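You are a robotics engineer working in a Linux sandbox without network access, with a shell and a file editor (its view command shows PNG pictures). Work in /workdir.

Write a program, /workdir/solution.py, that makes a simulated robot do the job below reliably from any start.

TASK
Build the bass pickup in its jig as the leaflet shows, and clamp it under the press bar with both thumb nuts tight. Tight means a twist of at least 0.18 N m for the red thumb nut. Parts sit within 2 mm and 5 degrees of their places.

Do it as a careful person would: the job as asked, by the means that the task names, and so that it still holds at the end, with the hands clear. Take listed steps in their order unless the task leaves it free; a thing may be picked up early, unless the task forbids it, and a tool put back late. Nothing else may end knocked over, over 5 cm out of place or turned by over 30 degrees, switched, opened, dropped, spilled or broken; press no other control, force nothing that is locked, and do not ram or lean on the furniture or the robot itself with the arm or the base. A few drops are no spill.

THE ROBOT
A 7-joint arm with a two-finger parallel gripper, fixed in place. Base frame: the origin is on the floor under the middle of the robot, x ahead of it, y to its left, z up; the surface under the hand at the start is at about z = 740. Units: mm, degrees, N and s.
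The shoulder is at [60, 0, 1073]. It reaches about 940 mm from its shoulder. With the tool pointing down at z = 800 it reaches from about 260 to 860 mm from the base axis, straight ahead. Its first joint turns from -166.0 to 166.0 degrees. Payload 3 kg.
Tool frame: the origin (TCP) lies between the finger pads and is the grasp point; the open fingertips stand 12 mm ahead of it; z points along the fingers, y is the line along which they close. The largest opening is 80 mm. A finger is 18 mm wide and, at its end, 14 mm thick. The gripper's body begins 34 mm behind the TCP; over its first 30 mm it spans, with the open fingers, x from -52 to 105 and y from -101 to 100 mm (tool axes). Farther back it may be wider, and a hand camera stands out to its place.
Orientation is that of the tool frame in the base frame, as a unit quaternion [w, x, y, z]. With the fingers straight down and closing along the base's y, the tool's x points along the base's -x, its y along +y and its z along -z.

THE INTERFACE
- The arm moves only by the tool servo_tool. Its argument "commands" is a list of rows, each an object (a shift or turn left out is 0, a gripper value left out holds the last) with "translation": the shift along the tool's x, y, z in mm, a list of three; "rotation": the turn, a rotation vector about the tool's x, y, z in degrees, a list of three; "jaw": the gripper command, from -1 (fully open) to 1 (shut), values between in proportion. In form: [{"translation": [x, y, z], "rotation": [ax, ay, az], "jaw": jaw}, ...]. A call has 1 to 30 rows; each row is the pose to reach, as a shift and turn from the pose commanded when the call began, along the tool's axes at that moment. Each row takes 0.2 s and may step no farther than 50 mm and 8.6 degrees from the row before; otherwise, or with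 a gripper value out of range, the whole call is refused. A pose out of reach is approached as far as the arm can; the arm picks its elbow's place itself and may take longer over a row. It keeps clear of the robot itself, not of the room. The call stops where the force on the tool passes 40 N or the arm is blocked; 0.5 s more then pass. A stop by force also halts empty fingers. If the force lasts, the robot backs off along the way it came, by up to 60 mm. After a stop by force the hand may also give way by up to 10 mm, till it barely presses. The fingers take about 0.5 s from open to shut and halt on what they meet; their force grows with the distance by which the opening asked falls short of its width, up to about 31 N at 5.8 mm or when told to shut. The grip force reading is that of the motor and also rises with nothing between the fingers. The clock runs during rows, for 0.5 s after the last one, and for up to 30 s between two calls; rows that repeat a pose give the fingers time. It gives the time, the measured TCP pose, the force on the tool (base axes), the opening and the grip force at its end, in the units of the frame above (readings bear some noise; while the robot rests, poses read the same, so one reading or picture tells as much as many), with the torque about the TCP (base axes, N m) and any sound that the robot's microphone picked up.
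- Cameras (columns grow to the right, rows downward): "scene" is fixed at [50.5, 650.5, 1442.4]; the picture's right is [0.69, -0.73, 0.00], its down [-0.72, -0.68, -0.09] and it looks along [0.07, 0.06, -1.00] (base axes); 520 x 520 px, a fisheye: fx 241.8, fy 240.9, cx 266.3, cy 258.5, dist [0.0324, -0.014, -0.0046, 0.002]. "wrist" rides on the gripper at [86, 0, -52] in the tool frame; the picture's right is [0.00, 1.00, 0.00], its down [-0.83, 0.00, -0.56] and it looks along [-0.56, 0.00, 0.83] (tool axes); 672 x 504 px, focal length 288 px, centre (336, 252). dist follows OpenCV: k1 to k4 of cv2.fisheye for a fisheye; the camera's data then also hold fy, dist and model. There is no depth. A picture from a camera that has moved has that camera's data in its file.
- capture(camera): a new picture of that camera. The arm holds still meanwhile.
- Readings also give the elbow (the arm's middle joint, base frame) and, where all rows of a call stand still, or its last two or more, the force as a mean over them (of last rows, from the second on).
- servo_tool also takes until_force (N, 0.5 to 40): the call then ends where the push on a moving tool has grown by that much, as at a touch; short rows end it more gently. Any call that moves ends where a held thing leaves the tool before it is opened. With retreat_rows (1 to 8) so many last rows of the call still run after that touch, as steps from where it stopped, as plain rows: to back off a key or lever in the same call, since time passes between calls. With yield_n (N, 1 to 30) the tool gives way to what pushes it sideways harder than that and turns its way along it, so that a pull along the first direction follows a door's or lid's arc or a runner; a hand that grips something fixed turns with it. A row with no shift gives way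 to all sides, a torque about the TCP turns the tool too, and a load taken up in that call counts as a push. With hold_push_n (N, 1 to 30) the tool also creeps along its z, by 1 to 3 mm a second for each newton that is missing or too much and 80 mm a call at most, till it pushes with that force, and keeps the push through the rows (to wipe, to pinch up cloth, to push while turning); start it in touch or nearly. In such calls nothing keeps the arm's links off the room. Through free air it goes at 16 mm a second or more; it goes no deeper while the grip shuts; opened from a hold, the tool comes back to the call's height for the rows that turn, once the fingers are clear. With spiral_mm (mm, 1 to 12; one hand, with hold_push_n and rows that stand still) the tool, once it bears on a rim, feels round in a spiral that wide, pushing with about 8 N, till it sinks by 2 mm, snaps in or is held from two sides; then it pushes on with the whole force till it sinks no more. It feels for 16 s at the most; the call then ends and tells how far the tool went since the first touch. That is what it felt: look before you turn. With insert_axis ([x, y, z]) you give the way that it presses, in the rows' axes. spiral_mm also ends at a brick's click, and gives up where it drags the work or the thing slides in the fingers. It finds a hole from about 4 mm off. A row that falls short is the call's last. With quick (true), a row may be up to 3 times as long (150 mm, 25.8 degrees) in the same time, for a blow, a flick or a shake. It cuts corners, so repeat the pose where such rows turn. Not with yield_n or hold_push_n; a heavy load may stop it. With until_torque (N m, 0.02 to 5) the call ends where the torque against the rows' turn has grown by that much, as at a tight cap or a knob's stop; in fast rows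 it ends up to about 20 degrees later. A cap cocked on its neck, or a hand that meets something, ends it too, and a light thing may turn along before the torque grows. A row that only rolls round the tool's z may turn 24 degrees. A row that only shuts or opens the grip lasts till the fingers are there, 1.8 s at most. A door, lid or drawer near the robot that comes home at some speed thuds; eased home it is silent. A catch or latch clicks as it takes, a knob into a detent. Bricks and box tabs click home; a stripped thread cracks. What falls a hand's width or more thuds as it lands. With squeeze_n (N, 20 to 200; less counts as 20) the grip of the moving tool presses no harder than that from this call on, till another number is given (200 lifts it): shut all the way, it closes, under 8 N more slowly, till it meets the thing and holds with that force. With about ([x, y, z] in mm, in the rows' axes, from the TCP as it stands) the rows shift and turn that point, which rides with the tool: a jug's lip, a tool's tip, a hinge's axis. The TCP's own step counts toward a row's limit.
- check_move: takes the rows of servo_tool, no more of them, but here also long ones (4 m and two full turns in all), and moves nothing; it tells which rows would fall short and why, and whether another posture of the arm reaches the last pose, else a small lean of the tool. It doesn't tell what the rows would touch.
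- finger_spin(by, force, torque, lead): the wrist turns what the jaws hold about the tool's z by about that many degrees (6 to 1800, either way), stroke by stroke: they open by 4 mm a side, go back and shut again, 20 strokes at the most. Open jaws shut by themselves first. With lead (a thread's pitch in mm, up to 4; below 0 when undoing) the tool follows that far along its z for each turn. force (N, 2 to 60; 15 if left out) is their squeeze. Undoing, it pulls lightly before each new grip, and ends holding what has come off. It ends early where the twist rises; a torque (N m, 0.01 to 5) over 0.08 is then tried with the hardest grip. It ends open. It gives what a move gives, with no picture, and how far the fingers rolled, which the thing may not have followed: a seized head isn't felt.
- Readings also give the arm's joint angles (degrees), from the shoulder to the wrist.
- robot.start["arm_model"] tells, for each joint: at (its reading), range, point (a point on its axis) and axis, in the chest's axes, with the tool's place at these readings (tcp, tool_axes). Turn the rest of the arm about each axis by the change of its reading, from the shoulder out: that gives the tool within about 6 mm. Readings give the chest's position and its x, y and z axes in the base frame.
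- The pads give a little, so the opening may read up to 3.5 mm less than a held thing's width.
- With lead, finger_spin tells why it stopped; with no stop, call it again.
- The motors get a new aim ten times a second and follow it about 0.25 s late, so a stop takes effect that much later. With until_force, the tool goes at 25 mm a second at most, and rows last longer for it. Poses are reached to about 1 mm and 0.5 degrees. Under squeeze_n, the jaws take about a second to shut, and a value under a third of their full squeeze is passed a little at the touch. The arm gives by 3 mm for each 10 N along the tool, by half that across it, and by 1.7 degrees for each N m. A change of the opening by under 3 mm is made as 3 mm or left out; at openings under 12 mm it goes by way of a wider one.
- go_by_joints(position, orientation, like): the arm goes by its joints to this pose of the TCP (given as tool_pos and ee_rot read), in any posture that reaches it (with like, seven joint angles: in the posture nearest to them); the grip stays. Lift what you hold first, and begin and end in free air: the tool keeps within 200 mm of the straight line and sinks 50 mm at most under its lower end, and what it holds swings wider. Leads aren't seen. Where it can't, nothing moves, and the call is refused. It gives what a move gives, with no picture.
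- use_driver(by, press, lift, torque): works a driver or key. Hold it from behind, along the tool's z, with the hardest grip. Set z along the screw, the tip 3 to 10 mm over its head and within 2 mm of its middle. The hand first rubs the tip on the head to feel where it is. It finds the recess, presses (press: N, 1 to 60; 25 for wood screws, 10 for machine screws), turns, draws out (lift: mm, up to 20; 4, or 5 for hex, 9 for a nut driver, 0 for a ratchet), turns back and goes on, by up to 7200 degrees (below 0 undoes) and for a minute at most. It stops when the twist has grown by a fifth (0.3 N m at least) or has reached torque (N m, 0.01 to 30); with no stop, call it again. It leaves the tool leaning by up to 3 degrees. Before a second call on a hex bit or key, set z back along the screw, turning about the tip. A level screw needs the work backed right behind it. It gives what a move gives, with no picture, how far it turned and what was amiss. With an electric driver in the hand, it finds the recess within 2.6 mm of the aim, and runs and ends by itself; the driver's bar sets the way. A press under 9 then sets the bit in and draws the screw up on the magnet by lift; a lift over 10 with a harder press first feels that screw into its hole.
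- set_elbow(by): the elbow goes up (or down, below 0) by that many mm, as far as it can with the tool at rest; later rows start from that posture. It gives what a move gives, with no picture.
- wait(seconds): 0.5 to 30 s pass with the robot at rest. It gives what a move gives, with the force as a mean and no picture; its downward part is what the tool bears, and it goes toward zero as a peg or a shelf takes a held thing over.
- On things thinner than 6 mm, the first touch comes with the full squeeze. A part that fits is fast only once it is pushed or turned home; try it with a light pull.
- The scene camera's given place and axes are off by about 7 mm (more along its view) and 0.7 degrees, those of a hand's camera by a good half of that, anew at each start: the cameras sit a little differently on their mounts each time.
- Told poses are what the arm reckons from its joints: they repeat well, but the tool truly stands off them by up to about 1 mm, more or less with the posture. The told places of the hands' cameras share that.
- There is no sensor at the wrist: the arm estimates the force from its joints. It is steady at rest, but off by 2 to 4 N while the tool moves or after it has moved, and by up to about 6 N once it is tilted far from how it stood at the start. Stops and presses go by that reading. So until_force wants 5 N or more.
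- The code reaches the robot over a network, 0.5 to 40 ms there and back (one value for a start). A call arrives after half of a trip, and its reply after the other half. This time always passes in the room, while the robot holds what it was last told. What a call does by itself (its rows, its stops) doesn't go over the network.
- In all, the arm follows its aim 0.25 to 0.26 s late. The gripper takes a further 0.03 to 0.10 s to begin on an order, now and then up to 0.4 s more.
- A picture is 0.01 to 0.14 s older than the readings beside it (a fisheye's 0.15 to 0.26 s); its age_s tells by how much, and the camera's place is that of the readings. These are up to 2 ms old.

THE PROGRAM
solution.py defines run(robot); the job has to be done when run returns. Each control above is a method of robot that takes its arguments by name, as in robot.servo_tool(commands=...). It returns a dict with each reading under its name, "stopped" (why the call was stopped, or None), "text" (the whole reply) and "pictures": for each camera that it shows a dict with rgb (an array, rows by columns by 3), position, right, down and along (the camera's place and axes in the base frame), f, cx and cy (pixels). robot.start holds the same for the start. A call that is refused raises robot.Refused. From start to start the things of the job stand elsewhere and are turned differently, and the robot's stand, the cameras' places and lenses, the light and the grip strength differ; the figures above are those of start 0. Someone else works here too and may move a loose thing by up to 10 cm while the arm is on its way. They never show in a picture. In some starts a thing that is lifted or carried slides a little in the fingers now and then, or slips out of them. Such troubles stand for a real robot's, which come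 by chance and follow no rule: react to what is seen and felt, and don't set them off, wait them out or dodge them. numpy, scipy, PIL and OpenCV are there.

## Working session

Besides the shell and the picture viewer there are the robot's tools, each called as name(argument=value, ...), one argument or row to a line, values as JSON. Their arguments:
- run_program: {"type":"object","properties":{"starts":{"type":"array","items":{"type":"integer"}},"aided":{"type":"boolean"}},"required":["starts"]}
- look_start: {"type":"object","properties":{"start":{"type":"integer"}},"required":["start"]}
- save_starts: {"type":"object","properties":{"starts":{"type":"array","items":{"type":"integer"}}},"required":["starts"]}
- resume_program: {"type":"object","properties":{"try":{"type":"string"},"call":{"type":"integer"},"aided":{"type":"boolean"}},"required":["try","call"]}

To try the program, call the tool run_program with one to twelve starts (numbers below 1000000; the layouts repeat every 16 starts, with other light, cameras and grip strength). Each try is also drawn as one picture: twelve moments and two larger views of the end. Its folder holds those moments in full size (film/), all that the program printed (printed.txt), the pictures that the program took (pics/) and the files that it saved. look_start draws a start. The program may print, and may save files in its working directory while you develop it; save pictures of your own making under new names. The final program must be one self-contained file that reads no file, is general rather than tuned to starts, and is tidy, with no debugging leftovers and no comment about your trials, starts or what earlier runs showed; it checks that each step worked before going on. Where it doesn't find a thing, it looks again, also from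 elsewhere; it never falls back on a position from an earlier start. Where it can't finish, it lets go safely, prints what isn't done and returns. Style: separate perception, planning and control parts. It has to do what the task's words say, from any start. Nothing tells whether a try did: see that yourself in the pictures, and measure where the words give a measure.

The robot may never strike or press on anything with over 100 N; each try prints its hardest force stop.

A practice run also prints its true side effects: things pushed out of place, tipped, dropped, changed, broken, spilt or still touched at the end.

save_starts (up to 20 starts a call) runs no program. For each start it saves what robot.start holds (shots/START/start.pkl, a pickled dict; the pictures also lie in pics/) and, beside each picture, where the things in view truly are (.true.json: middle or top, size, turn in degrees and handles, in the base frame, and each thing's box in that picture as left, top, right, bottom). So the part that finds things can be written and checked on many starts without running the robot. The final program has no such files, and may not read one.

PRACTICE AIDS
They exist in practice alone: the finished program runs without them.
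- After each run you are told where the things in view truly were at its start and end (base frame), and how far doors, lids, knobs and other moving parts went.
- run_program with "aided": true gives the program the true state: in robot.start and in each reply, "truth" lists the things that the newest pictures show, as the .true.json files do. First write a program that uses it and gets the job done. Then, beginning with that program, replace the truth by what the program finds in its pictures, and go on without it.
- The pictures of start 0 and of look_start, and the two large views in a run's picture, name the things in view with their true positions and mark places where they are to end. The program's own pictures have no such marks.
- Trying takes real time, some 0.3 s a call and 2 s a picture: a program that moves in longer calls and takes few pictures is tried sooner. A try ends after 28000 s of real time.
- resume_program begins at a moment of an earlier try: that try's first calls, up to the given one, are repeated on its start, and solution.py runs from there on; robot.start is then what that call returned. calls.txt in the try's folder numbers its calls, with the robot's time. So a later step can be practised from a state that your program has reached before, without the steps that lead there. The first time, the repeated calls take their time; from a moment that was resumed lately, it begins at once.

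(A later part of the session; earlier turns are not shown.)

```bash
cd /workdir; cat src/20_find.py src/25_things.py
```

```text
MAP_PITCH = 2                     # mm between the cells of an edge map
CLEAR_ROWS = 325                  # the fingers hide nothing above this row of a picture
SIGHT = 480.0                     # farther from the camera, small things are too coarse to tell


def edge_map(views, area, z, contrast):
    """The edges at height z within area (two corners), from all views together.

    Each cell holds the direction of the change toward contrast, and the doubled direction of any change. Edges at
    other heights fall on different cells in different views, and so fade.
    """
    low, high = np.floor(area[0]), np.floor(area[1])
    size = (high - low).astype(int) // MAP_PITCH * MAP_PITCH
    total = np.zeros((size[1], size[0], 5), np.float32)
    for view in views:
        first = np.clip(view.eye[:2, 3] - SIGHT - low, 0, size).astype(int)
        last = np.clip(view.eye[:2, 3] + SIGHT - low, 0, size).astype(int)
        if np.any(last - first < 8):
            continue
        x, y = np.meshgrid(*(np.arange(a, b, dtype=np.float32) for a, b in zip(first, last)))
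        to_eye = (inverse(view.eye) @ shift(*low, z)).astype(np.float32)
        right, down, depth = (row[0] * x + row[1] * y + row[3] for row in to_eye[:3])
        away = np.sqrt(right ** 2 + down ** 2 + depth ** 2)
        u, v = (a / np.maximum(depth, 1) * view.focal + float(c) for a, c in zip((right, down), view.centre))
        weight = (u > 3) & (u < view.image.shape[1] - 4) & (v > 3) & (v < CLEAR_ROWS) & (away < SIGHT)
        weight = weight * np.minimum(250 / away, 1.3) ** 4
        top = np.log(cv2.GaussianBlur(view.sample(np.dstack([u, v])), (0, 0), 0.8) + 25)
        gx, gy = cv2.Sobel(top, -1, 1, 0, scale=1 / 8), cv2.Sobel(top, -1, 0, 1, scale=1 / 8)
        sx, sy = gx @ np.float32(contrast), gy @ np.float32(contrast)
        xx, yy, xy = (gx * gx) @ np.ones(3, np.float32), (gy * gy) @ np.ones(3, np.float32), (gx * gy) @ np.ones(3, np.float32)
        signed, doubled = weight / np.sqrt(sx * sx + sy * sy + 0.06 ** 2), weight / (xx + yy + 0.05 ** 2)
        total[first[1]:last[1], first[0]:last[0]] += np.dstack([sx * signed, sy * signed, (xx - yy) * doubled, 2 * xy * doubled, weight])
    return cv2.resize(total[..., :4] / (total[..., 4:] + 0.03), tuple(size // MAP_PITCH), interpolation=cv2.INTER_AREA), low


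def top_pattern(walls, yaw, half):
    """What the upper borders of the walls look like in an edge map."""
    pattern = np.zeros((2 * half + 1, 2 * half + 1, 4), np.float32)
    axes = turn(z=yaw)[:2, :2]
    for wall in walls:
        spots, (nx, ny) = wall.xy @ axes.T / MAP_PITCH + half, axes @ wall.outward.T
        zero = np.zeros_like(nx)
        values = np.c_[-nx, -ny, zero, zero] if any(wall.contrast) else np.c_[zero, zero, nx * nx - ny * ny, 2 * nx * ny]
        for corner in itertools.product((0, 1), repeat=2):
            cells = np.floor(spots).astype(int) + corner
            np.add.at(pattern, (cells[:, 1], cells[:, 0]), values * np.prod(1 - np.abs(spots - cells), axis=1)[:, None])
    return pattern / sum(len(wall.xy) for wall in walls)


def likely_poses(shape, views, area, foot_z, count, contrast=BRIGHTER, yaws=(0, 180)):
    """The level poses in the area at which the shape's top matches the views best."""
    walls = [wall for wall in shape.walls if len(wall.xy) and not wall.capped]
    radius = max(np.linalg.norm(wall.xy, axis=1).max() for wall in walls)
    half = int(radius / MAP_PITCH) + 2
    top_z = foot_z + np.average([wall.z1 for wall in walls], weights=[len(wall.xy) for wall in walls])
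    edges, low = edge_map(views, area + np.array([[-1], [1]]) * half * MAP_PITCH, top_z, contrast)
    best, best_yaw = -1.0, 0.0
    for yaw in np.arange(*yaws, 360 if shape.round else math.degrees(4 / radius)):
        score = cv2.matchTemplate(edges, top_pattern(walls, yaw, half), cv2.TM_CCORR)
        best, best_yaw = np.maximum(best, score), np.where(score > best, yaw, best_yaw)
    rows, columns = np.nonzero((best == ndimage.maximum_filter(best, 7)) & (best > 0.08))
    order = np.argsort(-best[rows, columns])[:count]
    return [(float(best[r, c]), level(*(low + (np.array([c, r]) + half + 0.25) * MAP_PITCH), foot_z, best_yaw[r, c]))
            for r, c in zip(rows[order], columns[order])]


def best_views(views, shape, pose, count, solids=()):
    """The nearest views that show a good part of this thing's top."""
    spots = apply(pose, corners(slab(*0.7 * shape.half, shape.height, shape.height)))
    showing = [view for view in views if distance(view.eye, pose) < SIGHT and view.shows(spots, solids).mean() >= 0.5]
    return sorted(showing, key=lambda view: distance(view.eye, pose))[:count]


def square(point, half):
    return np.array([point[:2] - half, point[:2] + half])


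def fit_jig(view, near=None):
    """The jig as one view shows it, told by its blue fence, or None."""
    area = square(view.on_plane((view.centre[0], CLEAR_ROWS / 2), TABLE_Z), 280) if near is None else square(near[:3, 3], 30)
    for score, pose in likely_poses(JIG, [view], area, TABLE_Z + JIG_HEIGHT, 1, contrast=(-0.7, 0, 0.7)):
        fit = fit_pose(JIG, pose, [view], (2, 2, 6, 0.5, 0.5, 2), Thing(JIG, pose).solids()[2:])
        if score > 0.25 and fit.quality > 0.75 and fit.share > 0.6:
            return fit
    return None


def calibrate(camera, views, jig):
    """Finds the camera's true place on the tool from views of the jig from several sides. Gives the jig's pose."""
    fits = [fit_jig(view, jig) for view in views]
    jig = level(*jig[:2, 3], TABLE_Z + JIG_HEIGHT, yaw_of(jig))
    for _ in range(2):
        fits = [fit for fit in fits if fit and fit.quality > 0.75]
        if len(fits) < 4:
            return None
        start, mount = jig, camera.mount

        def misfit(steps):
            camera.mount = nudged(mount, steps[6:])
            pose = nudged(start, steps[:6])
            seen = []
            for fit in fits:
                edges, offset, weight = fit.matches[0]
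                found = edges.pixels + offset[:, None] * edges.across
                moved = edges.at(facing_like(pose, fit.pose))
                seen.append(0.15 * np.sqrt(weight) * ((moved - found) * edges.across).sum(1))
            expected = np.r_[pose[2, :2] / 0.001, (pose[2, 3] - TABLE_Z - JIG_HEIGHT) / 0.8,
                             step_between(CAMERA_MOUNT, camera.mount) / MOUNT_SPREAD]
            return np.concatenate(seen + [expected])

        steps = np.zeros(12)
        for _ in range(4):
            now = misfit(steps)
            slope = np.stack([(misfit(steps + 0.01 * axis) - now) / 0.01 for axis in np.eye(12)], 1)
            steps -= np.linalg.lstsq(slope, now, rcond=None)[0]
        misfit(steps)
        jig = nudged(start, steps[:6])
        fits = [fit_pose(JIG, jig, [view], (1, 1, 1, 0.3, 0.3, 0.4), Thing(JIG, jig).solids()[2:]) for view in views]
    return level(*jig[:3, 3], yaw_of(jig))


def find_leaflet(views, jig, table_z):
    """The leaflet that leans back behind the jig, told by its long white lower edge, or None."""
    facing = facing_like(jig, turn(z=bearing_of(jig) - 90))
    yaws = yaw_of(facing) + np.array([-25, 25])
    for score, foot in likely_poses(LEAFLET_FOOT, views, square(apply(facing, (0, 170, 0)), 190), table_z + 4, 1, yaws=yaws):
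        if score > 0.2:
            pose, near = foot @ LEAFLET_SLOPE, best_views(views, LEAFLET_FOOT, foot, 6)
            pose = fit_pose(LEAFLET, pose, near, (1, 2, 2, 0.5, 0.3, 0.6)).pose
            along = np.arange(-420.0, 421.0, 4.0)
            margin = apply(pose, [(x, 6, 0) for x in along])
            white = sum(view.shows(margin) * np.sign(view.sample(view.project(margin)).min(1) - 135) for view in views)
            middle = along[np.argmax(ndimage.uniform_filter1d(np.tanh(white / 2), 105, mode='constant'))]
            return Thing(LEAFLET, fit_pose(LEAFLET, pose @ shift(middle), near, (4, 1, 1, 0.5, 0.3, 0.4)).pose)
    return None


def colours(shape, pose, view, solids=()):
    """Colours on a thing's top and on the table round it, or None where too little of them shows."""
    (half_x, half_y), rim = shape.half, shape.walls[0]
    grid = np.array(list(itertools.product(np.linspace(-0.8, 0.8, 15), np.linspace(-0.7, 0.7, 7)))) * [half_x, half_y]
    if shape.round:
        grid = grid[np.linalg.norm(grid, axis=1) < 0.75 * half_x]
    for wall in shape.walls[1:]:
        if wall.z0 == wall.z1 and any(wall.contrast):
            grid = grid[np.ptp(wall.xy[:, 0]) / 2 + 1.5 < np.linalg.norm(grid - wall.xy.mean(0), axis=1)]
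    top = apply(pose, np.c_[grid, np.full(len(grid), rim.z1)])
    ring = np.array([heading(angle) for angle in range(0, 360, 8)])
    ring = apply(pose, ring / np.abs(ring).max(1, keepdims=True) * [half_x + 9, half_y + 9, 0])
    top, ring = top[view.shows(top, solids)], ring[view.shows(ring, list(solids) + Thing(shape, pose).solids(), 1.5)]
    if len(top) < 0.4 * len(grid) or len(ring) < 10:
        return None
    return view.sample(view.project(top)), view.sample(view.project(ring))


@dataclass
class Appearance:
    """One way in which a kind of thing shows from afar."""
    shape: Shape
    tint: tuple                   # ranges of its top's brightness, redness and yellowness, as log ratios to the bench
    outline: Shape = None         # what stands for it in the search, where that is not its own shape
    within: np.ndarray = field(default_factory=shift)   # its pose in the frame of that outline
    least_score: float = 0.25
    contrast: tuple = BRIGHTER


APPEARANCES = [Appearance(HOLDER, ((0.4, 1.2), (0.05, 0.3), (0.15, 0.45))),
               Appearance(COVER, ((0.5, 1.6), (-0.12, 0.12), (-0.1, 0.25))),
               Appearance(BAR, ((-0.3, 0.7), (0.15, 0.6), (0.05, 0.4))),
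               Appearance(PLATE, ((0.1, 1.6), (-0.15, 0.3), (0.1, 0.9))),
               Appearance(REST, ((0.3, 1.0), (0.05, 0.3), (0.15, 0.45))),
               Appearance(NUT, ((-0.4, 0.8), (0.4, 1.5), (-0.1, 0.3))),
               Appearance(COIL, ((-0.8, 0.4), (-0.1, 0.12), (-0.1, 0.12))),
               Appearance(COIL_ON_EDGE, ((-0.6, 1.4), (0.2, 1.2), (0.1, 0.9)), least_score=0.55, contrast=REDDER),
               Appearance(MAGNET, ((-0.3, 1.6), (-0.1, 0.1), (-0.1, 0.12)), LYING_MAGNET, ON_ITS_SIDE, least_score=0.5),
               Appearance(MAGNET, ((0.1, 1.6), (-0.1, 0.1), (-0.1, 0.12)), STANDING_MAGNET)]
STOCK = {COIL.name: 2, MAGNET.name: 8, NUT.name: 2}       # of all else there is one
BENCH_AREA = np.array([[-100.0, -620.0], [1020.0, 940.0]])


def has_tint(shape, tint, pose, views, solids):
    """Whether the top of a thing at this pose has that tint."""
    samples = [found for found in (colours(shape, pose, view, solids) for view in views) if found]
    if not samples:
        return False
    red, green, blue = np.median([np.log(np.median(top, 0) + 10) - np.log(np.median(ring, 0) + 10)
                                  for top, ring in samples], axis=0)
    return all(low < value < high for value, (low, high) in zip(((red + green + blue) / 3, red - green, green - blue), tint))


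def resting_spread(shape, pose, spread):
    """How far a thing at rest may be off along its six axes, if it may be off by spread along the bench."""
    if tilt_of(pose) > 80:
        return 0.3, spread, spread, 3 * spread, 0, 0
    if tilt_of(pose) > 3:
        return spread, spread, 1, 1.5, 1, 0 if shape.round else spread
    return spread, spread, 0.3, 0, 0, 0 if shape.round else spread


def fit_resting(shape, guess, views, solids):
    """Fits a thing that lies flat on the bench or, where that fits much better, propped up on something."""
    flat = fit_pose(shape, guess, views, resting_spread(shape, guess, 1.5), solids)
    if shape.round or shape not in PARTS or flat.quality > 0.8:
        return flat
    fits = []
    for way in (heading(angle)[:2] for angle in range(0, 360, 45)):
        raised = guess @ shift(z=7) @ turn(*way * math.degrees(7 / (np.abs(way) @ shape.half[::-1])))
        fit = fit_pose(shape, raised, views, (2, 2, 2, 3, 2, 2), solids)
        heights = apply(fit.pose, corners(slab(*shape.half, 0, 0)))[:, 2] - guess[2, 3]
        if abs(heights.min()) < 2.5 and np.ptp(heights) > 8:
            fits.append(fit)
    best = max(fits, key=lambda fit: fit.quality, default=flat)
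    return best if best.quality > flat.quality + 0.15 else flat


def has_room(thing, others):
    """Whether the core of the thing lies outside all the others."""
    core = [(thing.pose, slab(*thing.shape.half / 2, 0.5, thing.shape.height))]
    return Room(core).clearance(Room(solids_of(others))) > 0


def find_things(appearance, views, area, foot_z, others, count):
    """Up to count things of this appearance in the area, the clearest first, none of them inside one of the others."""
    found, outline = [], appearance.outline or appearance.shape
    for score, guess in likely_poses(outline, views, area, foot_z, 3 * count + 20, appearance.contrast):
        if score < appearance.least_score or len(found) == count:
            break
        solids = solids_of(others + found)
        near = best_views(views, outline, guess, 3, solids)
        plain_to_see = score > appearance.least_score + 0.27          # glare can wash the tint out
        if len(near) > 1 and radius_of(guess) > 300 and (plain_to_see or has_tint(outline, appearance.tint, guess, near, solids)):
            fit = fit_resting(outline, guess, near, solids)
            thing = Thing(appearance.shape, fit.pose @ appearance.within)
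            if fit.quality > 0.35 and has_room(thing, others + found):
                found.append(thing)
    return found


def find_stray(appearance, views, area, table_z, others):
    """A part of this appearance that has come to rest on other things rather than on the bench, or None.

    A magnet lies flat on one broad top. A larger part may lie across several, at any height and aslant.
    """
    outline = MAGNET_OUTLINE if appearance.outline is LYING_MAGNET else appearance.outline or appearance.shape
    solids, best, best_merit = solids_of(others), None, 1.1
    room = Room(solids)
    if appearance.shape is MAGNET:
        tops = (2 * room.middles[:, 2] - room.lowest)[room.halves[:, :2].min(1) > 8]
        heights, count = np.unique(np.round(tops[tops < table_z + 55])), 100
        spread = (1.2, 1.2, 0.5, 0, 0, 0) if outline.round else (1.2, 1.2, 1, 0, 2, 4)
        beneath, crown = slab(1, 1, -1.5, 0), slab(*0.7 * outline.half, 0.4 * outline.height, outline.height)
    else:
        heights, count, spread = table_z + np.arange(4, 58, 6), 3, (1.5, 1.5, 2.5, 5, 4, 2)
        beneath, crown = slab(*0.8 * outline.half, -10, 0), slab(5, 5, outline.height - 0.5, outline.height)
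    for foot_z in heights:
        for score, guess in likely_poses(outline, views, area, foot_z, count, appearance.contrast):
            if score < 0.22 or Room([(guess, beneath)]).clearance(room) > 0 or Room([(guess, crown)]).clearance(room) < -3:
                continue
            near = best_views(views, outline, guess, 4, solids)
            fit = fit_pose(outline, guess, near, spread, solids)
            if len(near) > 1 and score + fit.quality > best_merit and Room([(fit.pose, crown)]).clearance(room) > 0.5:
                best, best_merit = Thing(appearance.shape, fit.pose @ appearance.within), score + fit.quality
    return best


def fit_hold(held, view, sway):
    """How a part lies in the tool frame, or None if the view doesn't show it. It may have slid or swivelled."""
    shape, spin = held.shape, 0 if held.shape.round else 0.8
    near = fit_pose(shape, view.tool @ held.pose, [view], (0.8 * sway, 0.4, 0.3 * sway, 0.7 * sway, 1.2 * sway, spin))
    fits = [fit_pose(shape, view.tool @ shift(z=6) @ turn(y=angle) @ shift(z=-6) @ held.pose, [view], (2.5, 0.5, 2.5, 2, 3, spin))
            for angle in (0, 8, -8, 16, -16, 26, -26) if near.quality < 0.65]
    best = max([near] + fits, key=lambda fit: fit.quality + 0.15 * (fit is near))
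    return inverse(view.tool) @ best.pose if best.quality > 0.3 else None


class Bench:
    """What is known of the things on the bench."""

    def __init__(self, jig, leaflet):
        self.jig = Thing(JIG, facing_like(jig, turn(z=bearing_of(jig) + 45)))
        self.table_z = jig[2, 3] - JIG_HEIGHT
        self.fixed, self.built, self.loose = [self.jig, leaflet], [], []

    def things(self, without=None):
        return [thing for thing in self.fixed + self.built + self.loose if thing is not without]

    def lying_about(self, shape):
        return [thing for thing in self.loose if thing.shape.name == shape.name]

    def missing(self, shape):
        return STOCK.get(shape.name, 1) - sum(thing.shape.name == shape.name for thing in self.things())

    def outline(self):
        """A polygon that is sure to lie on the bench, since things stand at all its corners."""
        feet = [apply(thing.pose, corners(thing.shape.boxes[0]))[:, :2] for thing in [self.jig] + self.loose]
        return cv2.convexHull(np.vstack(feet).astype(np.float32))

    def refit(self, thing, views, spread=2.0):
        """Sharpens a thing's pose from these views. Tells whether it may be there: whether it shows, or would be hidden."""
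        shape, solids = thing.shape, solids_of(self.things(thing))
        near = best_views(views, shape, thing.pose, 3, solids)
        fit = fit_pose(shape, thing.pose, near, resting_spread(shape, thing.pose, spread), solids)
        if fit.quality > 0.3:
            thing.pose = fit.pose
        return fit.quality > 0.3 or not near

    def update(self, views, area):
        """Finds the loose things in the area anew, as far as the views show it. A holder may be hidden, but stays."""
        shown = [thing for thing in self.loose if np.all((thing.pose[:2, 3] > area[0]) & (thing.pose[:2, 3] < area[1]))
                 and best_views(views, thing.shape, thing.pose, 1)]
        self.loose = [thing for thing in self.loose if thing not in shown]
        for appearance in APPEARANCES:
            if self.missing(appearance.shape):
                self.loose += find_things(appearance, views, area, self.table_z, self.things(), self.missing(appearance.shape))
        for thing in shown:
            if self.missing(thing.shape) and (thing.shape not in PARTS or has_room(thing, self.things()) and self.refit(thing, views, 1.0)):
                self.loose.append(thing)

    def add_strays(self, views, area):
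        """Looks in the area for missing parts that lie on top of other things."""
        for appearance in APPEARANCES:
            if appearance.shape in PARTS and self.missing(appearance.shape):
                self.loose += filter(None, [find_stray(appearance, views, area, self.table_z, self.things())])

    def on_top_of_something(self, thing):
        return lowest_point(thing.solids()) > self.table_z + 3
```

```bash
cd /workdir; cat src/30_reach.py src/40_plan.py
```

```text
# ======================================================================================================================
# Planning
# ======================================================================================================================

SHOULDER = np.array([60.0, 0.0, 1073.0])
UPPER_ARM, FOREARM, ELBOW_OFFSET = 316.0, 384.0, 82.5
WRIST_BEHIND, WRIST_ASIDE = 207.0, 88.0
POINT_DOWN = turn(y=180)
ROW_SHIFT, ROW_TURN = 40.0, 7.5   # the longest steps that a row is given


def pointing_down(position, yaw=0.0, lean=0.0):
    """A tool pose. The camera looks toward yaw; lean swings the fingers that way too."""
    return level(*position, yaw) @ turn(y=-lean) @ POINT_DOWN


def looking_at(point, yaw, lean, away):
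    """The tool pose that has this point in the middle of the picture, that far from the camera."""
    tool = pointing_down((0, 0, 0), yaw, lean)
    return shift(*(point - apply(tool @ CAMERA_MOUNT, (0, 0, away)))) @ tool


def radius_of(pose):
    return math.dist(pose[:2, 3], SHOULDER[:2])


def bearing_of(pose):
    return math.degrees(math.atan2(pose[1, 3] - SHOULDER[1], pose[0, 3] - SHOULDER[0]))


def around_base(bearing, radius, z):
    return np.r_[SHOULDER[:2], z] + radius * heading(bearing)


def arm_joints(tool, slack=2.0):
    """The joint angles for a tool pose with the elbow straight up, or None where the arm doesn't get there at ease."""
    upper, fore = math.hypot(UPPER_ARM, ELBOW_OFFSET), math.hypot(FOREARM, ELBOW_OFFSET)
    along, forearm = tool[:3, 2], turn(z=bearing_of(tool)) @ turn(y=90)
    for _ in range(6):
        x, y, z = along @ forearm[:3, :3]
        twist = math.atan(x * y / (x * x + 0.02))
        bend = math.atan2(x * math.cos(twist) + y * math.sin(twist), z)
        hand = forearm @ turn(z=math.degrees(twist)) @ turn(y=math.degrees(bend))
        wrist = tool[:3, 3] - WRIST_BEHIND * along + WRIST_ASIDE * hand[:3, 0] - SHOULDER
        span = min(max(math.hypot(*wrist), 100), upper + fore - 1e-6)
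        swing, slope = math.atan2(wrist[1], wrist[0]), math.atan2(math.hypot(*wrist[:2]), wrist[2])
        lift = slope - math.acos((upper ** 2 + span ** 2 - fore ** 2) / (2 * upper * span)) - math.asin(ELBOW_OFFSET / upper)
        dip = slope + math.acos((fore ** 2 + span ** 2 - upper ** 2) / (2 * fore * span)) + math.asin(ELBOW_OFFSET / fore)
        forearm = turn(z=math.degrees(swing)) @ turn(y=math.degrees(dip))
    joints = np.r_[np.degrees([swing, lift, 0, dip - lift, twist, bend]), wrap(yaw_of(inverse(hand) @ tool) + 45) - 45]
    at_ease = (span < upper + fore - slack and joints[1] < 96 and joints[3] < 171 and hand[:3, 2] @ along > 0.97
               and -28 < joints[5] < 160 and -195 < joints[6] < 105)
    return joints if at_ease else None


def to_polar(tool):
    """A tool pose as the arm likes to move: bearing, radius, height, lean sideways, lean inward, spin."""
    local = turn(z=-bearing_of(tool)) @ tool @ POINT_DOWN
    lean = unit(np.cross([0, 0, 1], local[:3, 2])) * tilt_of(local)
    spin = yaw_of(turn(*-lean) @ local)
    return np.array([bearing_of(tool), radius_of(tool), tool[2, 3], lean[0], lean[1], wrap(spin - 45) + 45])


def from_polar(polar):
    return level(*around_base(*polar[:3]), polar[0]) @ turn(*polar[3:5]) @ turn(z=polar[5]) @ POINT_DOWN


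def line(a, b, pace=ROW_SHIFT):
    """Poses on the straight way from a to b, at most pace apart."""
    step = step_between(a, b)
    count = max(1, math.ceil(np.linalg.norm(step[:3]) / pace), math.ceil(np.linalg.norm(step[3:]) / ROW_TURN))
    return [nudged(a, step * k / count) for k in range(1, count + 1)]


def sweep(a, b, pace=ROW_SHIFT):
    """Poses on the way round the base from a to b, both in polar form."""
    change = b - a
    length = np.linalg.norm([math.radians(change[0]) * max(a[1], b[1]), change[1], change[2]])
    angle = abs(change[0] + change[5]) + np.linalg.norm(change[3:5]) + abs(change[0]) * 0.3
    count = math.ceil(max(length / pace, angle / ROW_TURN) - 1e-6)
    return [from_polar(a + change * k / count) for k in range(1, count + 1)]


# How high above a part's foot the fingers end when it is taken to be fitted: low enough to hold it, high enough to
# set it in between its neighbours.
GRIP_HEIGHT = {PLATE: 0.6, COIL: 9.0, COIL_ON_EDGE: 9.0, MAGNET: 11.0, COVER: 6.0, BAR: 3.0, NUT: 4.5}
LEANS = (0, 10, -10, 20, -20, 28, -28, 35, -35, 45, -45)
LEAST_GAP = 1.5
ROOMY = 9.0                       # a wider gap than this is no better
MOST_LEAN = 31.0                  # leaning farther toward the camera, the hand would set it on the bench
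NEAR = 220.0                      # parts this near to one that can't be got at are cleared away
SAFE_HEIGHT = 27.0                # above the bench, a hand passes over any loose thing, wherever it has been put


@dataclass
class Grasp:
    tool: np.ndarray              # in the part's frame
    opening: float


def finger_edge(point, yaw, lean):
    """The tool pose at which the lowest edge of the fingertips lies at this point."""
    return pointing_down(point, yaw, lean) @ shift(-9 * np.sign(lean), 0, -FINGERTIP)


def grip(shape, height, offset=0.0, lean=0.0, roll=0.0, spare=14.0):
    """A grasp across a part, at offset along it, whose fingers end at this height over its foot."""
    opening = 2 * shape.half[1] + spare
    tool = shift(offset) @ turn(x=roll) @ pointing_down((0, 0, 0), 0, lean) @ shift(z=6 - FINGERTIP)
    return Grasp(shift(z=height - lowest_point(hand_solids(tool, opening)[:2])) @ tool, opening)


@functools.cache
def fitting_grips(shape):
    """(drawback, grasp) pairs that are upright and near the middle, as fitting the part needs them."""
    return [(abs(x) + (14 - spare) / 2, grip(shape, GRIP_HEIGHT[shape], x, spare=spare))
            for x in (0, -3, 3) for spare in (14, 7)]


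@functools.cache
def moving_grips(shape, propped):
    """(drawback, grasp) pairs that are good enough to carry the part elsewhere."""
    if shape is PLATE:
        heights, leans, rolls = (-1.5 if propped else GRIP_HEIGHT[PLATE],), (0,), (0,)
    elif shape.round:
        heights, leans, rolls = (2.5, 7.0, shape.height - 5), LEANS, (0, -24, 24) if shape is MAGNET else (0,)
    else:
        most = math.degrees((shape.height - 6) / (2 * shape.half[1] + 22))
        heights, leans, rolls = (1.5, 5.0), LEANS, (0, -most / 2, most / 2, -most, most)
    offsets = (0, -4, 4) if shape.round else np.linspace(-1, 1, 7) * min(shape.half[0] - 12, 50)
    choices = [((abs(x) + abs(roll) * 2.7) / (1 if shape.round else 8) + abs(lean) / 4 + (14 - spare) / 2 + height / 8,
                grip(shape, height, x, lean, roll, spare))
               for height, x, lean, roll, spare in itertools.product(heights, offsets, leans, rolls, (14, 7))]
    return [(drawback, grasp) for drawback, grasp in choices
            if apply(grasp.tool, (0, 0, 6))[2] < max(shape.height + 1.5, 8)
            and max(lowest_point([finger]) for finger in hand_solids(grasp.tool, 2 * shape.half[1])[:2]) < max(shape.height - 4, 1)]


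@functools.cache
def righting_grips():
    """(drawback, grasp) pairs for a fallen magnet, with the hand leaning along it far enough to stand it up."""
    return [((14 - spare) / 2 + 2 * height,
             Grasp(inverse(ON_ITS_SIDE) @ finger_edge((4.5, 0, height), 0, -49), 2 * MAGNET.half[1] + spare))
            for spare in (14, 7) for height in (0.8, 2.4)]


@functools.cache
def fallen_grips(angles):
    """(drawback, grasp) pairs that carry a fallen magnet elsewhere: by its sides at angle 0, else by its rims or ends."""
    grips = []
    for angle, lean, height, x, spare in itertools.product(angles, LEANS[:7], (0.8, 2.4), np.arange(-9, 10, 1.5), (14, 7)):
        along, across = np.abs(heading(angle)[:2])
        tool = inverse(ON_ITS_SIDE) @ turn(z=angle) @ finger_edge((x - 9 * np.sign(lean), 0, height), 0, lean)
        aside, _, depth = apply(inverse(tool), (0, 0, MAGNET.height / 2))
        if depth < FINGERTIP - 1.7 and abs(aside) < (9.1 if max(along, across) > 0.96 else 6.5) and (angle == 0 or spare == 7):
            grips.append((abs(x) + abs(lean) / 4 + 2 * height + (14 - spare) / 2, Grasp(tool, 19 * across + 9.5 * along + spare)))
    return grips


def upright_grips(thing, table_z):
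    """(drawback, grasp) pairs for a propped-up part with the hand upright, where its raised edge is still on the pad."""
    shape, flat = thing.shape, level(*thing.pose[:2, 3], table_z, yaw_of(thing.pose))
    grips = [(2 + abs(x) / 8 + (14 - spare) / 2, grip(shape, 0.6, x, spare=spare))
             for x in np.linspace(-1, 1, 9) * max(0, shape.half[0] - 12) for spare in (14, 7)]
    return [(drawback, Grasp(inverse(thing.pose) @ flat @ grasp.tool, grasp.opening)) for drawback, grasp in grips
            if apply(thing.pose, [(grasp.tool[0, 3], side * shape.half[1], 0) for side in SIDES])[:, 2].max() < table_z + 17]


def alike(thing, tool):
    """The tool poses, in the part's frame, that grip it in the same way as this one."""
    if thing.fallen:
        return [tool, END_FOR_END @ tool]
    if thing.shape.round:
        return [turn(z=yaw) @ tool for yaw in range(0, 360, 15)]
    return [tool, tool @ turn(z=180)]


def as_gripped(thing, tool):
    """The part in the tool frame, once the pads have centred it and turned it square to them."""
    hold = inverse(tool) @ thing.pose
    if thing.fallen:
        hold = shift(y=-apply(hold, (0, 0, MAGNET.height / 2))[1]) @ hold
        return Thing(MAGNET, hold if hold[1, 1] > 0 else hold @ END_FOR_END)
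    up = hold[:3, 2]
    along = unit(np.cross([0, 1, 0], up))
    between_pads = apply(hold, np.clip(apply(inverse(hold), (0, 0, 6)), 0, thing.shape.height) * [0, 0, 1])
    return Thing(thing.shape, frame(hold[:3, 3] - between_pads * [0, 1, 0], np.c_[along, np.cross(up, along), up]))


def held_crosswise(held):
    return held.shape is MAGNET and abs(held.pose[1, 2]) > 0.15


def release_poses(held):
    """How a held part is let go over a level spot, and how it then comes to rest.

    A part that is a little aslant settles by itself. A magnet that the hand can't lean far enough for is laid down.
    """
    beyond = math.degrees(math.atan2(held.pose[2, 0], -held.pose[2, 2])) % 360 - MOST_LEAN
    aslant = shift()
    if held.shape is MAGNET and 15 < beyond < 120 or held_crosswise(held):
        return ON_ITS_SIDE, ON_ITS_SIDE
    if held.shape is MAGNET and 0 < beyond <= 15:
        aslant = turn(y=beyond)
    if held.shape is PLATE:
        aslant = turn(x=-math.degrees(math.asin(held.pose[1, 2])))
    return shift(z=-lowest_point(Thing(held.shape, aslant).solids())) @ aslant, shift()


def fit_for_fitting(held):
    """Whether a part is held upright, near its middle and high enough to be set into its seat."""
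    tool = inverse(held.pose)
    tips = apply(tool, (0, 0, FINGERTIP))
    return (tilt_of(tool @ POINT_DOWN) < 4 and abs(tips[0]) < 5.5
            and GRIP_HEIGHT[held.shape] - (1.2 if held.shape is PLATE else 2.5) < tips[2] < held.shape.height)


class Planner:
    """Plans moves among the things that stay where they are."""

    def __init__(self, things, table_z):
        self.things, self.table_z = things, table_z
        self.room = Room(solids_of(things))

    def leeway(self, tool, opening):
        """How clear the hand is at this pose, coming from above; below zero where it can't get there."""
        hand = Room(hand_solids(tool, opening))
        if hand.lowest[:2].min() < self.table_z or hand.lowest[2:].min() < self.table_z + 4:
            return -1.0
        gap = hand.clearance(self.room, ROOMY)
        column = (shift(z=height) @ tool for height in np.linspace(0, SAFE_HEIGHT + 3, 4))
        return gap if gap > 0 and -105 < to_polar(tool)[5] < 195 and all(arm_joints(pose) is not None for pose in column) else -1.0

    def best_grasp(self, thing, choices, least=LEAST_GAP):
        """Of these (drawback, grasp) pairs, each turned every way that the part allows, the roomiest, or None."""
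        best, best_merit = None, -math.inf
        for drawback, grasp in sorted(choices, key=lambda choice: choice[0]):
            if best_merit >= ROOMY - drawback - 1:
                break
            for tool in alike(thing, grasp.tool):
                leeway = self.leeway(thing.pose @ tool, grasp.opening)
                merit = leeway - drawback - abs(to_polar(thing.pose @ tool)[5] - 70) / 150
                if leeway >= least and merit > best_merit:
                    best, best_merit = Grasp(tool, grasp.opening), merit
        return best

    def fitting_grasp(self, thing, least=LEAST_GAP):
        """A grasp with which the part can be fitted or, if it is a fallen magnet, stood up. Or None."""
        if thing.fallen:
            return self.best_grasp(thing, righting_grips(), least)
        return self.best_grasp(thing, fitting_grips(thing.shape), least) if tilt_of(thing.pose) < 3 else None

    def moving_grasp(self, thing, least=LEAST_GAP):
        """A grasp with which the part can be carried elsewhere, or None."""
        if thing.fallen:
            return self.best_grasp(thing, fallen_grips((0,)), least) or self.best_grasp(thing, fallen_grips(range(15, 170, 5)), least)
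        if tilt_of(thing.pose) > 3:
            return self.best_grasp(thing, moving_grips(thing.shape, True) + upright_grips(thing, self.table_z), least)
        return self.best_grasp(thing, moving_grips(thing.shape, False), least)

    def lowest_hold(self, held, seat):
        """How high over its seat the held part is when the fingers can go no lower."""
        opening = 2 * held.shape.half[1] + 6
        return next(height for height in np.arange(0, 30, 0.25)
                    if Room(hand_solids(shift(z=height) @ seat @ inverse(held.pose), opening)).clearance(self.room) > 0.5
                    or held.shape is PLATE)

    def route(self, start, goal, opening, load=(), pace=ROW_SHIFT):
        """Poses from start to goal: up, round the base and down. load is the solids held, in the tool frame."""
        solids = [(np.eye(4), part) for part in swept_hand(opening)] + list(load)

        def moving(tool):
            return [(tool @ pose, a_box) for pose, a_box in solids]

        def raised(tool, height, radius, aside):
            polar = to_polar(tool)
            polar[2] += max(0, self.table_z + height - lowest_point(moving(tool)))
            return [polar, np.r_[polar[0] + aside * (polar[1] > radius), min(polar[1], radius), polar[2:]]]

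        def free(tool):
            hand = Room(moving(tool))
            return hand.lowest.min() > self.table_z + SAFE_HEIGHT - 4 and hand.clearance(self.room) > least

        for (least, aside), radius, height in itertools.product(((5, 0), (1.2, -8), (1.2, 8)), (math.inf, 760, 700, 600, 500),
                                                                (SAFE_HEIGHT + 2, 45, 75, 130)):
            leaving, arriving = raised(start, height, radius, aside), raised(goal, height, radius, aside)
            for upright in ((), (0,), (1,), (0, 1)):
                stops = [to_polar(start), *leaving, *arriving[::-1], to_polar(goal)]
                for k in upright:
                    stops[2 + k] = stops[2 + k] * [1, 1, 1, 0, 0, 1]
                legs = [sweep(a, b, 12) for a, b in itertools.pairwise(stops)]
                at_ease = [arm_joints(tool, 0.5) is not None for tool in itertools.chain([start], *legs)]
                if at_ease == sorted(at_ease) and at_ease[-1] and all(free(tool) for leg in legs[1:-1] for tool in leg):
                    return [tool for a, b in itertools.pairwise(stops) for tool in sweep(a, b, pace)]
        return None

    def free_place(self, held, tool, opening, outline, avoiding=()):
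        """A near spot within the outline at which the held part can be set down and taken again, or None."""
        released, resting = release_poses(held)
        grid = [level(x, y, self.table_z) for x in range(0, 900, 20) for y in range(-600, 900, 20)
                if cv2.pointPolygonTest(outline, (x, y), True) > 0.5 * held.shape.half[0]]
        for middle in sorted(grid, key=lambda middle: distance(middle, tool)):
            if (not 400 < radius_of(middle) < 770 or Room([(middle, slab(30, 30, 0, 19))]).clearance(self.room) < 0
                    or any(distance(middle, thing.pose) < NEAR + 30 for thing in avoiding)):
                continue
            spots = [middle @ turn(z=yaw) for yaw in range(0, 360, 30)]
            for spot in sorted(spots, key=lambda spot: np.linalg.norm(step_between(tool @ held.pose, spot @ released)[3:])):
                hand, placed = spot @ released @ inverse(held.pose), Thing(held.shape, spot @ resting)
                lift = shift(z=max(0, self.table_z + 0.3 - lowest_point(hand_solids(hand, opening)[:2])))
                if (self.leeway(lift @ hand, opening) > 6 and Room(placed.solids()).clearance(self.room) > 15
                        and self.fitting_grasp(placed, 8)):
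                    return lift @ spot
        return None

    def slides(self, thing):
        """The ways along which a flat part can slide over the bench, as lists of shifts, the shortest first."""
        def gap(things, move):
            flat = Thing(thing.shape, level(*thing.pose[:2, 3] + move, self.table_z, yaw_of(thing.pose)))
            return Room(flat.solids()[:1]).clearance(things)

        room = Room(solids_of(other for other in self.things if gap(Room(other.solids()), 0) > -1))
        least = min(5.0, gap(room, 0) - 0.5)
        steps = [step for step in itertools.product((-8, 0, 8), repeat=2) if any(step)]
        queue, reached = [(0.0, [(0, 0)], None)], set()
        while queue:
            cost, way, last = heapq.heappop(queue)
            if way[-1] not in reached and cost < 350:
                reached.add(way[-1])
                beside = gap(room, way[-1])
                if beside > least:
                    if gap(self.room, way[-1]) > 8:
                        yield np.array(way, float)
                    for step in steps:
                        more = math.hypot(*step) + max(0, 12 - beside) + 6 * (step != last)
                        heapq.heappush(queue, (cost + more, way + [(way[-1][0] + step[0], way[-1][1] + step[1])], step))

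    def drag(self, thing):
        """Poses for the shut fingertips that slide a flat part to where it can be taken, or None."""
        ways = [way for way in self.slides(thing) if len(way) > 1]
        for grasp_at, least, farthest in ((self.fitting_grasp, 5, 775), (self.moving_grasp, 5, 850), (self.moving_grasp, 3, 850)):
            tried = []
            for way in ways:
                there = Thing(thing.shape, level(*thing.pose[:2, 3] + way[-1], self.table_z, yaw_of(thing.pose)))
                if radius_of(there.pose) < farthest and all(math.dist(way[-1], end) > len(tried) / 2 for end in tried):
                    tried.append(way[-1])
                    poses = grasp_at(there, least) and self.pressing(thing, way)
                    if poses:
                        return poses
        return None

    def topple(self, thing):
        """Poses for the shut fingertips that draw the top of a coil on its edge sideways until it falls flat, or None."""
        half, height = thing.shape.half[1], thing.shape.height
        for side, yaw in itertools.product(SIDES, (90, -90)):
            flat = Thing(COIL, thing.pose @ shift(y=side * (half + height / 2)))
            poses = [finger_edge(apply(thing.pose, (0, side * (half + 5 + y), height)), yaw_of(thing.pose) + yaw, 0)
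                     for y in (0, 22)]
            if (Room(flat.solids()).clearance(self.room) > 5
                    and all(self.leeway(shift(z=2 - height) @ tool, 0) > 2 for tool in poses)):
                return poses
        return None

    def pressing(self, thing, way):
        """Poses for the shut fingertips on a part's top as it slides that way, with the least lean, or None."""
        offsets = (0,) if thing.shape.round else np.array([0, -0.3, 0.3, -0.55, 0.55]) * thing.shape.half[0]
        for lean, x, yaw in itertools.product(LEANS, offsets, (0, 180, 45, -45, 135, 90)):
            points = apply(thing.pose, (x, 0, thing.shape.height)) + np.pad(way, ((0, 0), (0, 1)))
            poses = [finger_edge(point, bearing_of(thing.pose) + yaw, lean) for point in points]
            if all(self.leeway(shift(z=-1) @ tool, 0) > 2 for tool in poses):
                return poses
        return None


@dataclass
class Move:
    """What to do with a loose part: take it with a grasp, or drag it through some poses."""
    thing: Thing
    grasp: Grasp = None
    poses: list = None


def move_for(bench, things):
    """The easiest move that gets one of these things, or that gets it to where it can be taken. Or None."""
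    planners = [(thing, Planner(bench.things(thing), bench.table_z)) for thing in things]
    for thing, planner in planners:
        poses = thing.shape is COIL_ON_EDGE and not bench.on_top_of_something(thing) and planner.topple(thing)
        if poses:
            return Move(thing, poses=poses)
    for choose, (thing, planner) in itertools.product((Planner.fitting_grasp, Planner.moving_grasp), planners):
        grasp = choose(planner, thing)
        if grasp:
            return Move(thing, grasp=grasp)
    for thing, planner in planners:
        poses = thing.shape not in (MAGNET, COIL_ON_EDGE) and not bench.on_top_of_something(thing) and planner.drag(thing)
        if poses:
            return Move(thing, poses=poses)
    return None


def next_move(bench, shape):
    """The next move toward getting a part of this shape, if need be by clearing its neighbours away. Or None."""
    wanted = sorted(bench.lying_about(shape), key=lambda thing: distance(thing.pose, bench.jig.pose))
    others = sorted((other for other in bench.loose if other.shape in PARTS and other not in wanted),
                    key=lambda other: distance(other.pose, wanted[0].pose))
    strays = [thing for thing in bench.loose if bench.on_top_of_something(thing)]
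    groups = [strays, wanted] + [[other] for other in others if distance(other.pose, wanted[0].pose) < NEAR]
    return next(filter(None, (move_for(bench, things) for things in groups)), None)
```

```bash
cd /workdir; cat src/50_arm.py; sed -n 1,220p src/60_job.py
```

```text
# ======================================================================================================================
# Control
# ======================================================================================================================

class Setback(Exception):
    """A step didn't work; it can be tried again after a look round."""


class Stuck(Exception):
    """The job can't go on."""


STILL = np.zeros(6)
TOUCH_FORCE = 6.0


class Arm:
    """Moves the hand and keeps its latest readings."""

    def __init__(self, robot):
        self.robot, self.camera = robot, Camera()
        self.read(robot.start)

    def read(self, reply):
        w, x, y, z = reply['ee_rot']
        self.pose = frame(reply['tool_pos'], Rotation.from_quat([x, y, z, w]).as_matrix())
        self.opening, self.joints = reply['grip_width'], np.array(reply['joint angles'])
        self.force, self.torque = np.array(reply['contact_force']), np.array(reply['wrist_torque'])
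        self.stopped, self.text = reply['stopped'], reply['text']

    def call(self, control, **arguments):
        try:
            return getattr(self.robot, control)(**arguments)
        except self.robot.Refused as refusal:
            raise Setback(f'the robot refused a call ({refusal})') from None

    def look(self):
        return View(self.call('capture', camera='wrist')['pictures']['wrist'], self.pose, self.opening, self.camera)

    def send(self, steps, opening=None, **options):
        """One call, with rows given as steps from where the tool stands."""
        rows = [{'translation': step[:3].tolist(), 'rotation': step[3:].tolist()} for step in np.array(steps, float)]
        if opening is not None:
            for row in rows:
                row['jaw'] = float(np.clip(1 - opening / 40, -1, 1))
        self.read(self.call('servo_tool', commands=rows, **options))

    def follow(self, poses, opening=None, **options):
        """Goes through the poses, a row for each. Tells whether the arm got to the last one."""
        for first in range(0, len(poses), 27):
            part = poses[first:first + 27]
            part = line(self.pose, part[0], 48)[:-1][:3] + part
            self.send([step_between(self.pose, pose) for pose in part], opening, **options)
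            if self.stopped or distance(self.pose, part[-1]) > 12:
                return False
        return True

    def move(self, poses, opening=None):
        """Goes through poses in free air."""
        if poses and not self.follow(poses + poses[-1:], opening):
            raise Setback(f'a move fell short ({self.stopped or "out of reach"})')

    def move_to(self, goal, opening=None, pace=20.0):
        self.move(line(self.pose, goal, pace), opening)

    def settle(self, goal, tolerance=0.5):
        for _ in range(2):
            if distance(self.pose, goal) > tolerance:
                self.move_to(goal)

    def lower(self, depth, pace=1.0, force=TOUCH_FORCE):
        """Goes straight down by depth, or until the hand meets something. Gives how far it is short."""
        goal = shift(z=-depth) @ self.pose
        self.follow(line(self.pose, goal, pace), until_force=force)
        return self.pose[2, 3] - goal[2, 3]

    def rise(self, height, opening=None, pace=10.0):
        self.move_to(shift(z=height) @ self.pose, opening, pace)

    def set_opening(self, opening):
        self.send([STILL] * 3, opening)

    def holds(self, shape):
        """Whether the shut fingers stand far enough apart for such a part. The pads give a little."""
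        return self.opening > 2 * shape.half[1] - 6

    def downward(self):
        return (-self.pose[2, :3]).tolist()

    def feel_for_hole(self):
        self.send([STILL] * 2, hold_push_n=8, spiral_mm=3, insert_axis=self.downward())

    def slide(self, poses):
        """Goes through the poses while it presses down."""
        return self.follow(poses, hold_push_n=8, insert_axis=self.downward())

    def spin(self, torque):
        """Runs a nut down its thread for some turns. Tells whether its twist rose."""
        self.read(self.call('finger_spin', by=1440, force=15, torque=torque, lead=1.0))
        return self.stopped is not None

    def twists(self, angle):
        """Turns the hand clockwise by this angle in six steps. Gives the twist that it reads after each."""
        readings = []
        for _ in range(6):
            self.send([np.r_[0, 0, 0, 0, 0, angle / 6]] * 2)
            readings.append(self.torque[2])
        return readings

    def raise_elbow(self):
        """Puts the elbow back up, as planning takes it to be."""
        if abs(self.joints[2]) > 22:
            self.read(self.call('set_elbow', by=300))


# ======================================================================================================================
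# The job
# ======================================================================================================================

@dataclass
class Step:
    shape: Shape
    base: int                     # the step whose part this one is set on, or None for the jig
    seat: np.ndarray              # in the frame of that part
    entry: float                  # how high over its seat the part comes clear of all that is below it


STEPS = ([Step(PLATE, None, shift(), 2.3)]
         + [Step(COIL, 0, shift(0, side * ROW_Y, PLATE.height), entry) for side, entry in ((1, 9.1), (-1, COIL.height))]
         + [Step(MAGNET, coil, shift(x), COIL.height) for coil in (1, 2) for x in BORE_X]
         + [Step(COVER, 0, shift(z=PLATE.height), MAGNET.height),
            Step(BAR, None, shift(z=SLEEVE_TOP), STUD_TOP - SLEEVE_TOP)]
         + [Step(NUT, None, shift(side * STUD_X, 0, SLEEVE_TOP + BAR.height), 11.1) for side in SIDES])

# Tool poses in polar form from which the bench is seen; bearings count from the jig's.
SURVEY = ([(bearing, 370, 1010, 0, 0, 0) for bearing in (54, 27, 0, -27, -54)]
          + [(bearing, 695, 980, 0, 0, 0) for bearing in (-62, -37, -12, 12, 37, 62)]
          + [(bearing, 740, 1000, 0, -12, 175) for bearing in (60, 36, 12, -12, -36, -60)])
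# Yaw from the jig's bearing, lean and distance of the close views of the jig.
CLOSE_VIEWS = [(180, 5, 160), (180, -20, 170), (90, -25, 190), (90, 20, 170), (0, -10, 170), (0, 15, 160), (-70, -25, 190)]
CARRY_PACE = 25.0
# Where a part is offered to its seat, in turn, until it goes in.
PROBES = [(0, 0), (0, 0), (0.9, 0), (-0.9, 0), (0, 0.8), (0, -0.8), (1.7, 0), (-1.7, 0)]
TIGHT = 0.18                      # N m
TWIST_NOISE = 0.2                 # N m that the highest of a few readings may be too high
NUT_LOBE = 30.0                   # degrees from one lobe of a nut to the next
NUT_ON_THREAD = 6.0               # how high over the bar a nut is when its thread meets the stud's


class Job:
    def __init__(self, robot):
        self.arm = Arm(robot)
        self.bench = self.outline = None
        self.held = None          # the part in the fingers, with its pose in the tool frame
        self.drift = np.eye(4)    # how far the arm's reckoning is off while the hand is over the jig
        self.mishaps = []         # views of the place of the last setback, with their area
        self.to_do = [f'fit a {step.shape.name}' for step in STEPS] + ['tighten a thumb nut'] * 2

    # ---- Moving about ----

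    def planner(self, without=None):
        return Planner(self.bench.things(without), self.bench.table_z)

    def go(self, goal, opening=None):
        """Takes the hand, and what it holds, to the goal by a clear way."""
        load, pace = (self.held.solids(), CARRY_PACE) if self.held else ((), ROW_SHIFT)
        poses = self.planner().route(self.arm.pose, goal, max(opening or 0, self.arm.opening), load, pace)
        if poses is None:
            raise Setback('there is no clear way for the hand')
        self.arm.move(poses, opening)

    def look_from_above(self, polar):
        """A view from high over the bench, where nothing is in the way."""
        self.arm.move(sweep(to_polar(self.arm.pose), np.array(polar, float)), 80)
        self.arm.raise_elbow()
        return self.arm.look()

    def look_from(self, poses):
        """Views from those of the poses that the hand can get to."""
        views, planner = [], self.planner()
        for pose in poses:
            if planner.leeway(pose, 80) >= ROOMY and planner.route(self.arm.pose, pose, 80) is not None:
                self.go(pose, 80)
                views.append(self.arm.look())
        return views

    # ---- Finding things ----

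    def find_jig(self):
        for radius, bearing in itertools.product((620, 450), (20, 45, 70, 95, -5, -30, -55, -80)):
            fit = fit_jig(self.look_from_above((bearing, radius, 980, 0, 0, 0)))
            if fit:
                return fit.pose
        raise Stuck('the jig is not to be found')

    def survey(self, bearing):
        return [self.look_from_above(np.add(polar, (bearing, 0, 0, 0, 0, 0))) for polar in SURVEY]

    def take_stock(self):
        """Finds the jig, calibrates the camera on it, and finds the leaflet and all loose things."""
        jig, views = self.find_jig(), []
        for aside in (0, 10, -8):
            views += self.survey(bearing_of(jig) + aside)
            far = best_views(views, JIG, jig, 8)
            rough = calibrate(self.arm.camera, far, jig)
            leaflet = rough is not None and find_leaflet(views, rough, rough[2, 3] - JIG_HEIGHT)
            if leaflet:
                break
        else:
            raise Stuck('the jig and its leaflet are not clearly seen')
        self.bench = Bench(rough, leaflet)
        close = self.look_from([looking_at(rough[:3, 3], bearing_of(rough) + yaw, lean, away) for yaw, lean, away in CLOSE_VIEWS])
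        jig = calibrate(self.arm.camera, far + close, rough)
        self.bench = Bench(rough if jig is None else jig, leaflet)
        self.bench.update(views, BENCH_AREA)
        self.outline = self.bench.outline()

    def look_around(self, place):
        """Brings what is known of the things round this place up to date. Gives the views and the area that they cover."""
        poses = []
        for spin in (-70, 0, 90, 175):
            spots = [from_polar([bearing_of(place), min(radius_of(place), 760) - inward, self.bench.table_z + 190, 0, 0, spin])
                     for inward in (0, 50, 100)]
            poses += [pose for pose in spots if self.planner().leeway(pose, 80) >= ROOMY][:1]
        views, area = self.look_from(poses), square(place[:3, 3], 150)
        self.bench.update(views, area)
        return views, area

    def search_bench(self, shape):
        """Looks for a part all over the bench, and on top of the jig and the holders."""
        bench = self.bench
        for aside in (-10, 8):
            self.go(from_polar([bearing_of(self.arm.pose), 500, 1000, 0, 0, 0]), 80)
            bench.update(self.survey(bearing_of(bench.jig.pose) + aside), BENCH_AREA)
            for support in [bench.jig] + bench.lying_about(HOLDER) + bench.lying_about(REST):
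                if not bench.lying_about(shape):
                    bench.add_strays(*self.look_around(support.pose))
            if bench.lying_about(shape):
                return
        raise Stuck(f'no {shape.name} is to be found')

    def sight(self, thing):
        """Checks in a new picture that the thing is where it was, and sharpens its pose and those of its neighbours."""
        views = [self.arm.look()]
        if not self.bench.refit(thing, views):
            self.bench.loose.remove(thing)
            raise Setback(f'the {thing.shape.name} is no longer where it was')
        for other in self.bench.loose:
            if other is not thing and distance(other.pose, thing.pose) < 60 + other.shape.half[0] + thing.shape.half[0]:
                self.bench.refit(other, views, 1.0)

    # ---- Taking and moving parts ----

    def over(self, tool, opening, thing):
        """The tool pose raised until the fingers are just clear of the thing and of any other loose one."""
        top = max(apply(pose, corners(a_box))[:, 2].max() for pose, a_box in thing.solids())
        return shift(z=max(top + 6, self.bench.table_z + SAFE_HEIGHT) - lowest_point(hand_solids(tool, opening))) @ tool

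    def take(self, thing, grasp):
        """Grips and lifts a loose thing. Tells whether it did, as a close look may show that the grasp won't do."""
        arm, shape = self.arm, thing.shape
        self.go(self.over(thing.pose @ grasp.tool, grasp.opening, thing), grasp.opening)
        self.sight(thing)
        tool = thing.pose @ grasp.tool
        if self.planner(thing).leeway(tool, grasp.opening) < LEAST_GAP - 0.7:
            return False
        arm.settle(self.over(tool, grasp.opening, thing), 0.7)
        feel_bench = lowest_point(hand_solids(tool, grasp.opening)) < self.bench.table_z + 1
        if arm.lower(arm.pose[2, 3] - tool[2, 3], 2.0) > 2.5:
            raise Setback(f'the fingers met something beside the {shape.name}')
        self.sight(thing)
        tool = thing.pose @ grasp.tool
        if feel_bench:
            arm.settle(shift(z=0.7) @ tool, 1.0)
            arm.lower(4.0, 0.5)
            arm.rise(0.7)
        else:
            arm.settle(tool, 0.8)
        arm.set_opening(0)
        if not arm.holds(shape) or arm.opening > (grasp.opening - 5 if thing.fallen else 2 * shape.half[1] + 1.5):
            raise Setback(f'the fingers missed the {shape.name}')
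        self.bench.loose.remove(thing)
        self.held = as_gripped(thing, arm.pose)
        arm.rise(SAFE_HEIGHT + 2)
        if not held_crosswise(self.held):
            self.measure_hold(arm.look(), 3.0 if tilt_of(inverse(POINT_DOWN) @ grasp.tool) > 3 else 1.0)
        return True

    def measure_hold(self, view, sway=1.0):
        hold = fit_hold(self.held, view, sway)
        if hold is None:
            raise Setback(f'the {self.held.shape.name} is not seen in the fingers')
        self.held.pose = hold

    def let_go(self):
        self.arm.set_opening(self.arm.opening + 8)
        self.held = None

    def set_down(self, avoiding=()):
        """Sets the held part down at a free place, away from the things to avoid."""
        arm, held = self.arm, self.held
        spot = self.planner().free_place(held, arm.pose, arm.opening + 10, self.outline, avoiding)
        if spot is None:
            raise Stuck(f'there is no free place for the {held.shape.name}')
        released, resting = release_poses(held)
        self.go(shift(z=8) @ spot @ released @ inverse(held.pose))
        arm.lower(11.0)
        self.let_go()
        placed = Thing(held.shape, level(*spot[:2, 3], self.bench.table_z, yaw_of(spot)) @ resting)
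        self.bench.loose.append(placed)
        arm.rise(SAFE_HEIGHT)
        if placed.fallen:
            self.look_around(spot)

    def drag(self, thing, poses):
        """Slides a flat thing over the bench under the shut fingertips."""
        arm, planned = self.arm, thing.pose
        self.go(self.over(poses[0], 0, thing), 50)
        self.sight(thing)
        if distance(thing.pose, planned) > 4:
            return
        arm.set_opening(0)
        arm.lower(arm.pose[2, 3] - poses[0][2, 3] - 4, 2.0)
        if not -5 < arm.lower(8.0) - 4 < 4:
            raise Setback(f'the fingertips did not land on the {thing.shape.name}')
        way = [shift(z=arm.pose[2, 3] - poses[0][2, 3]) @ pose for pose in poses]
        arm.slide([pose for a, b in itertools.pairwise(way) for pose in line(a, b, 5)])
        thing.pose = level(*(thing.pose + arm.pose - poses[0])[:2, 3], self.bench.table_z, yaw_of(thing.pose))
        arm.rise(SAFE_HEIGHT)
        self.look_around(thing.pose)

    def fetch(self, shape):
        """Gets a part of this shape into the fingers, held as fitting it needs."""
```

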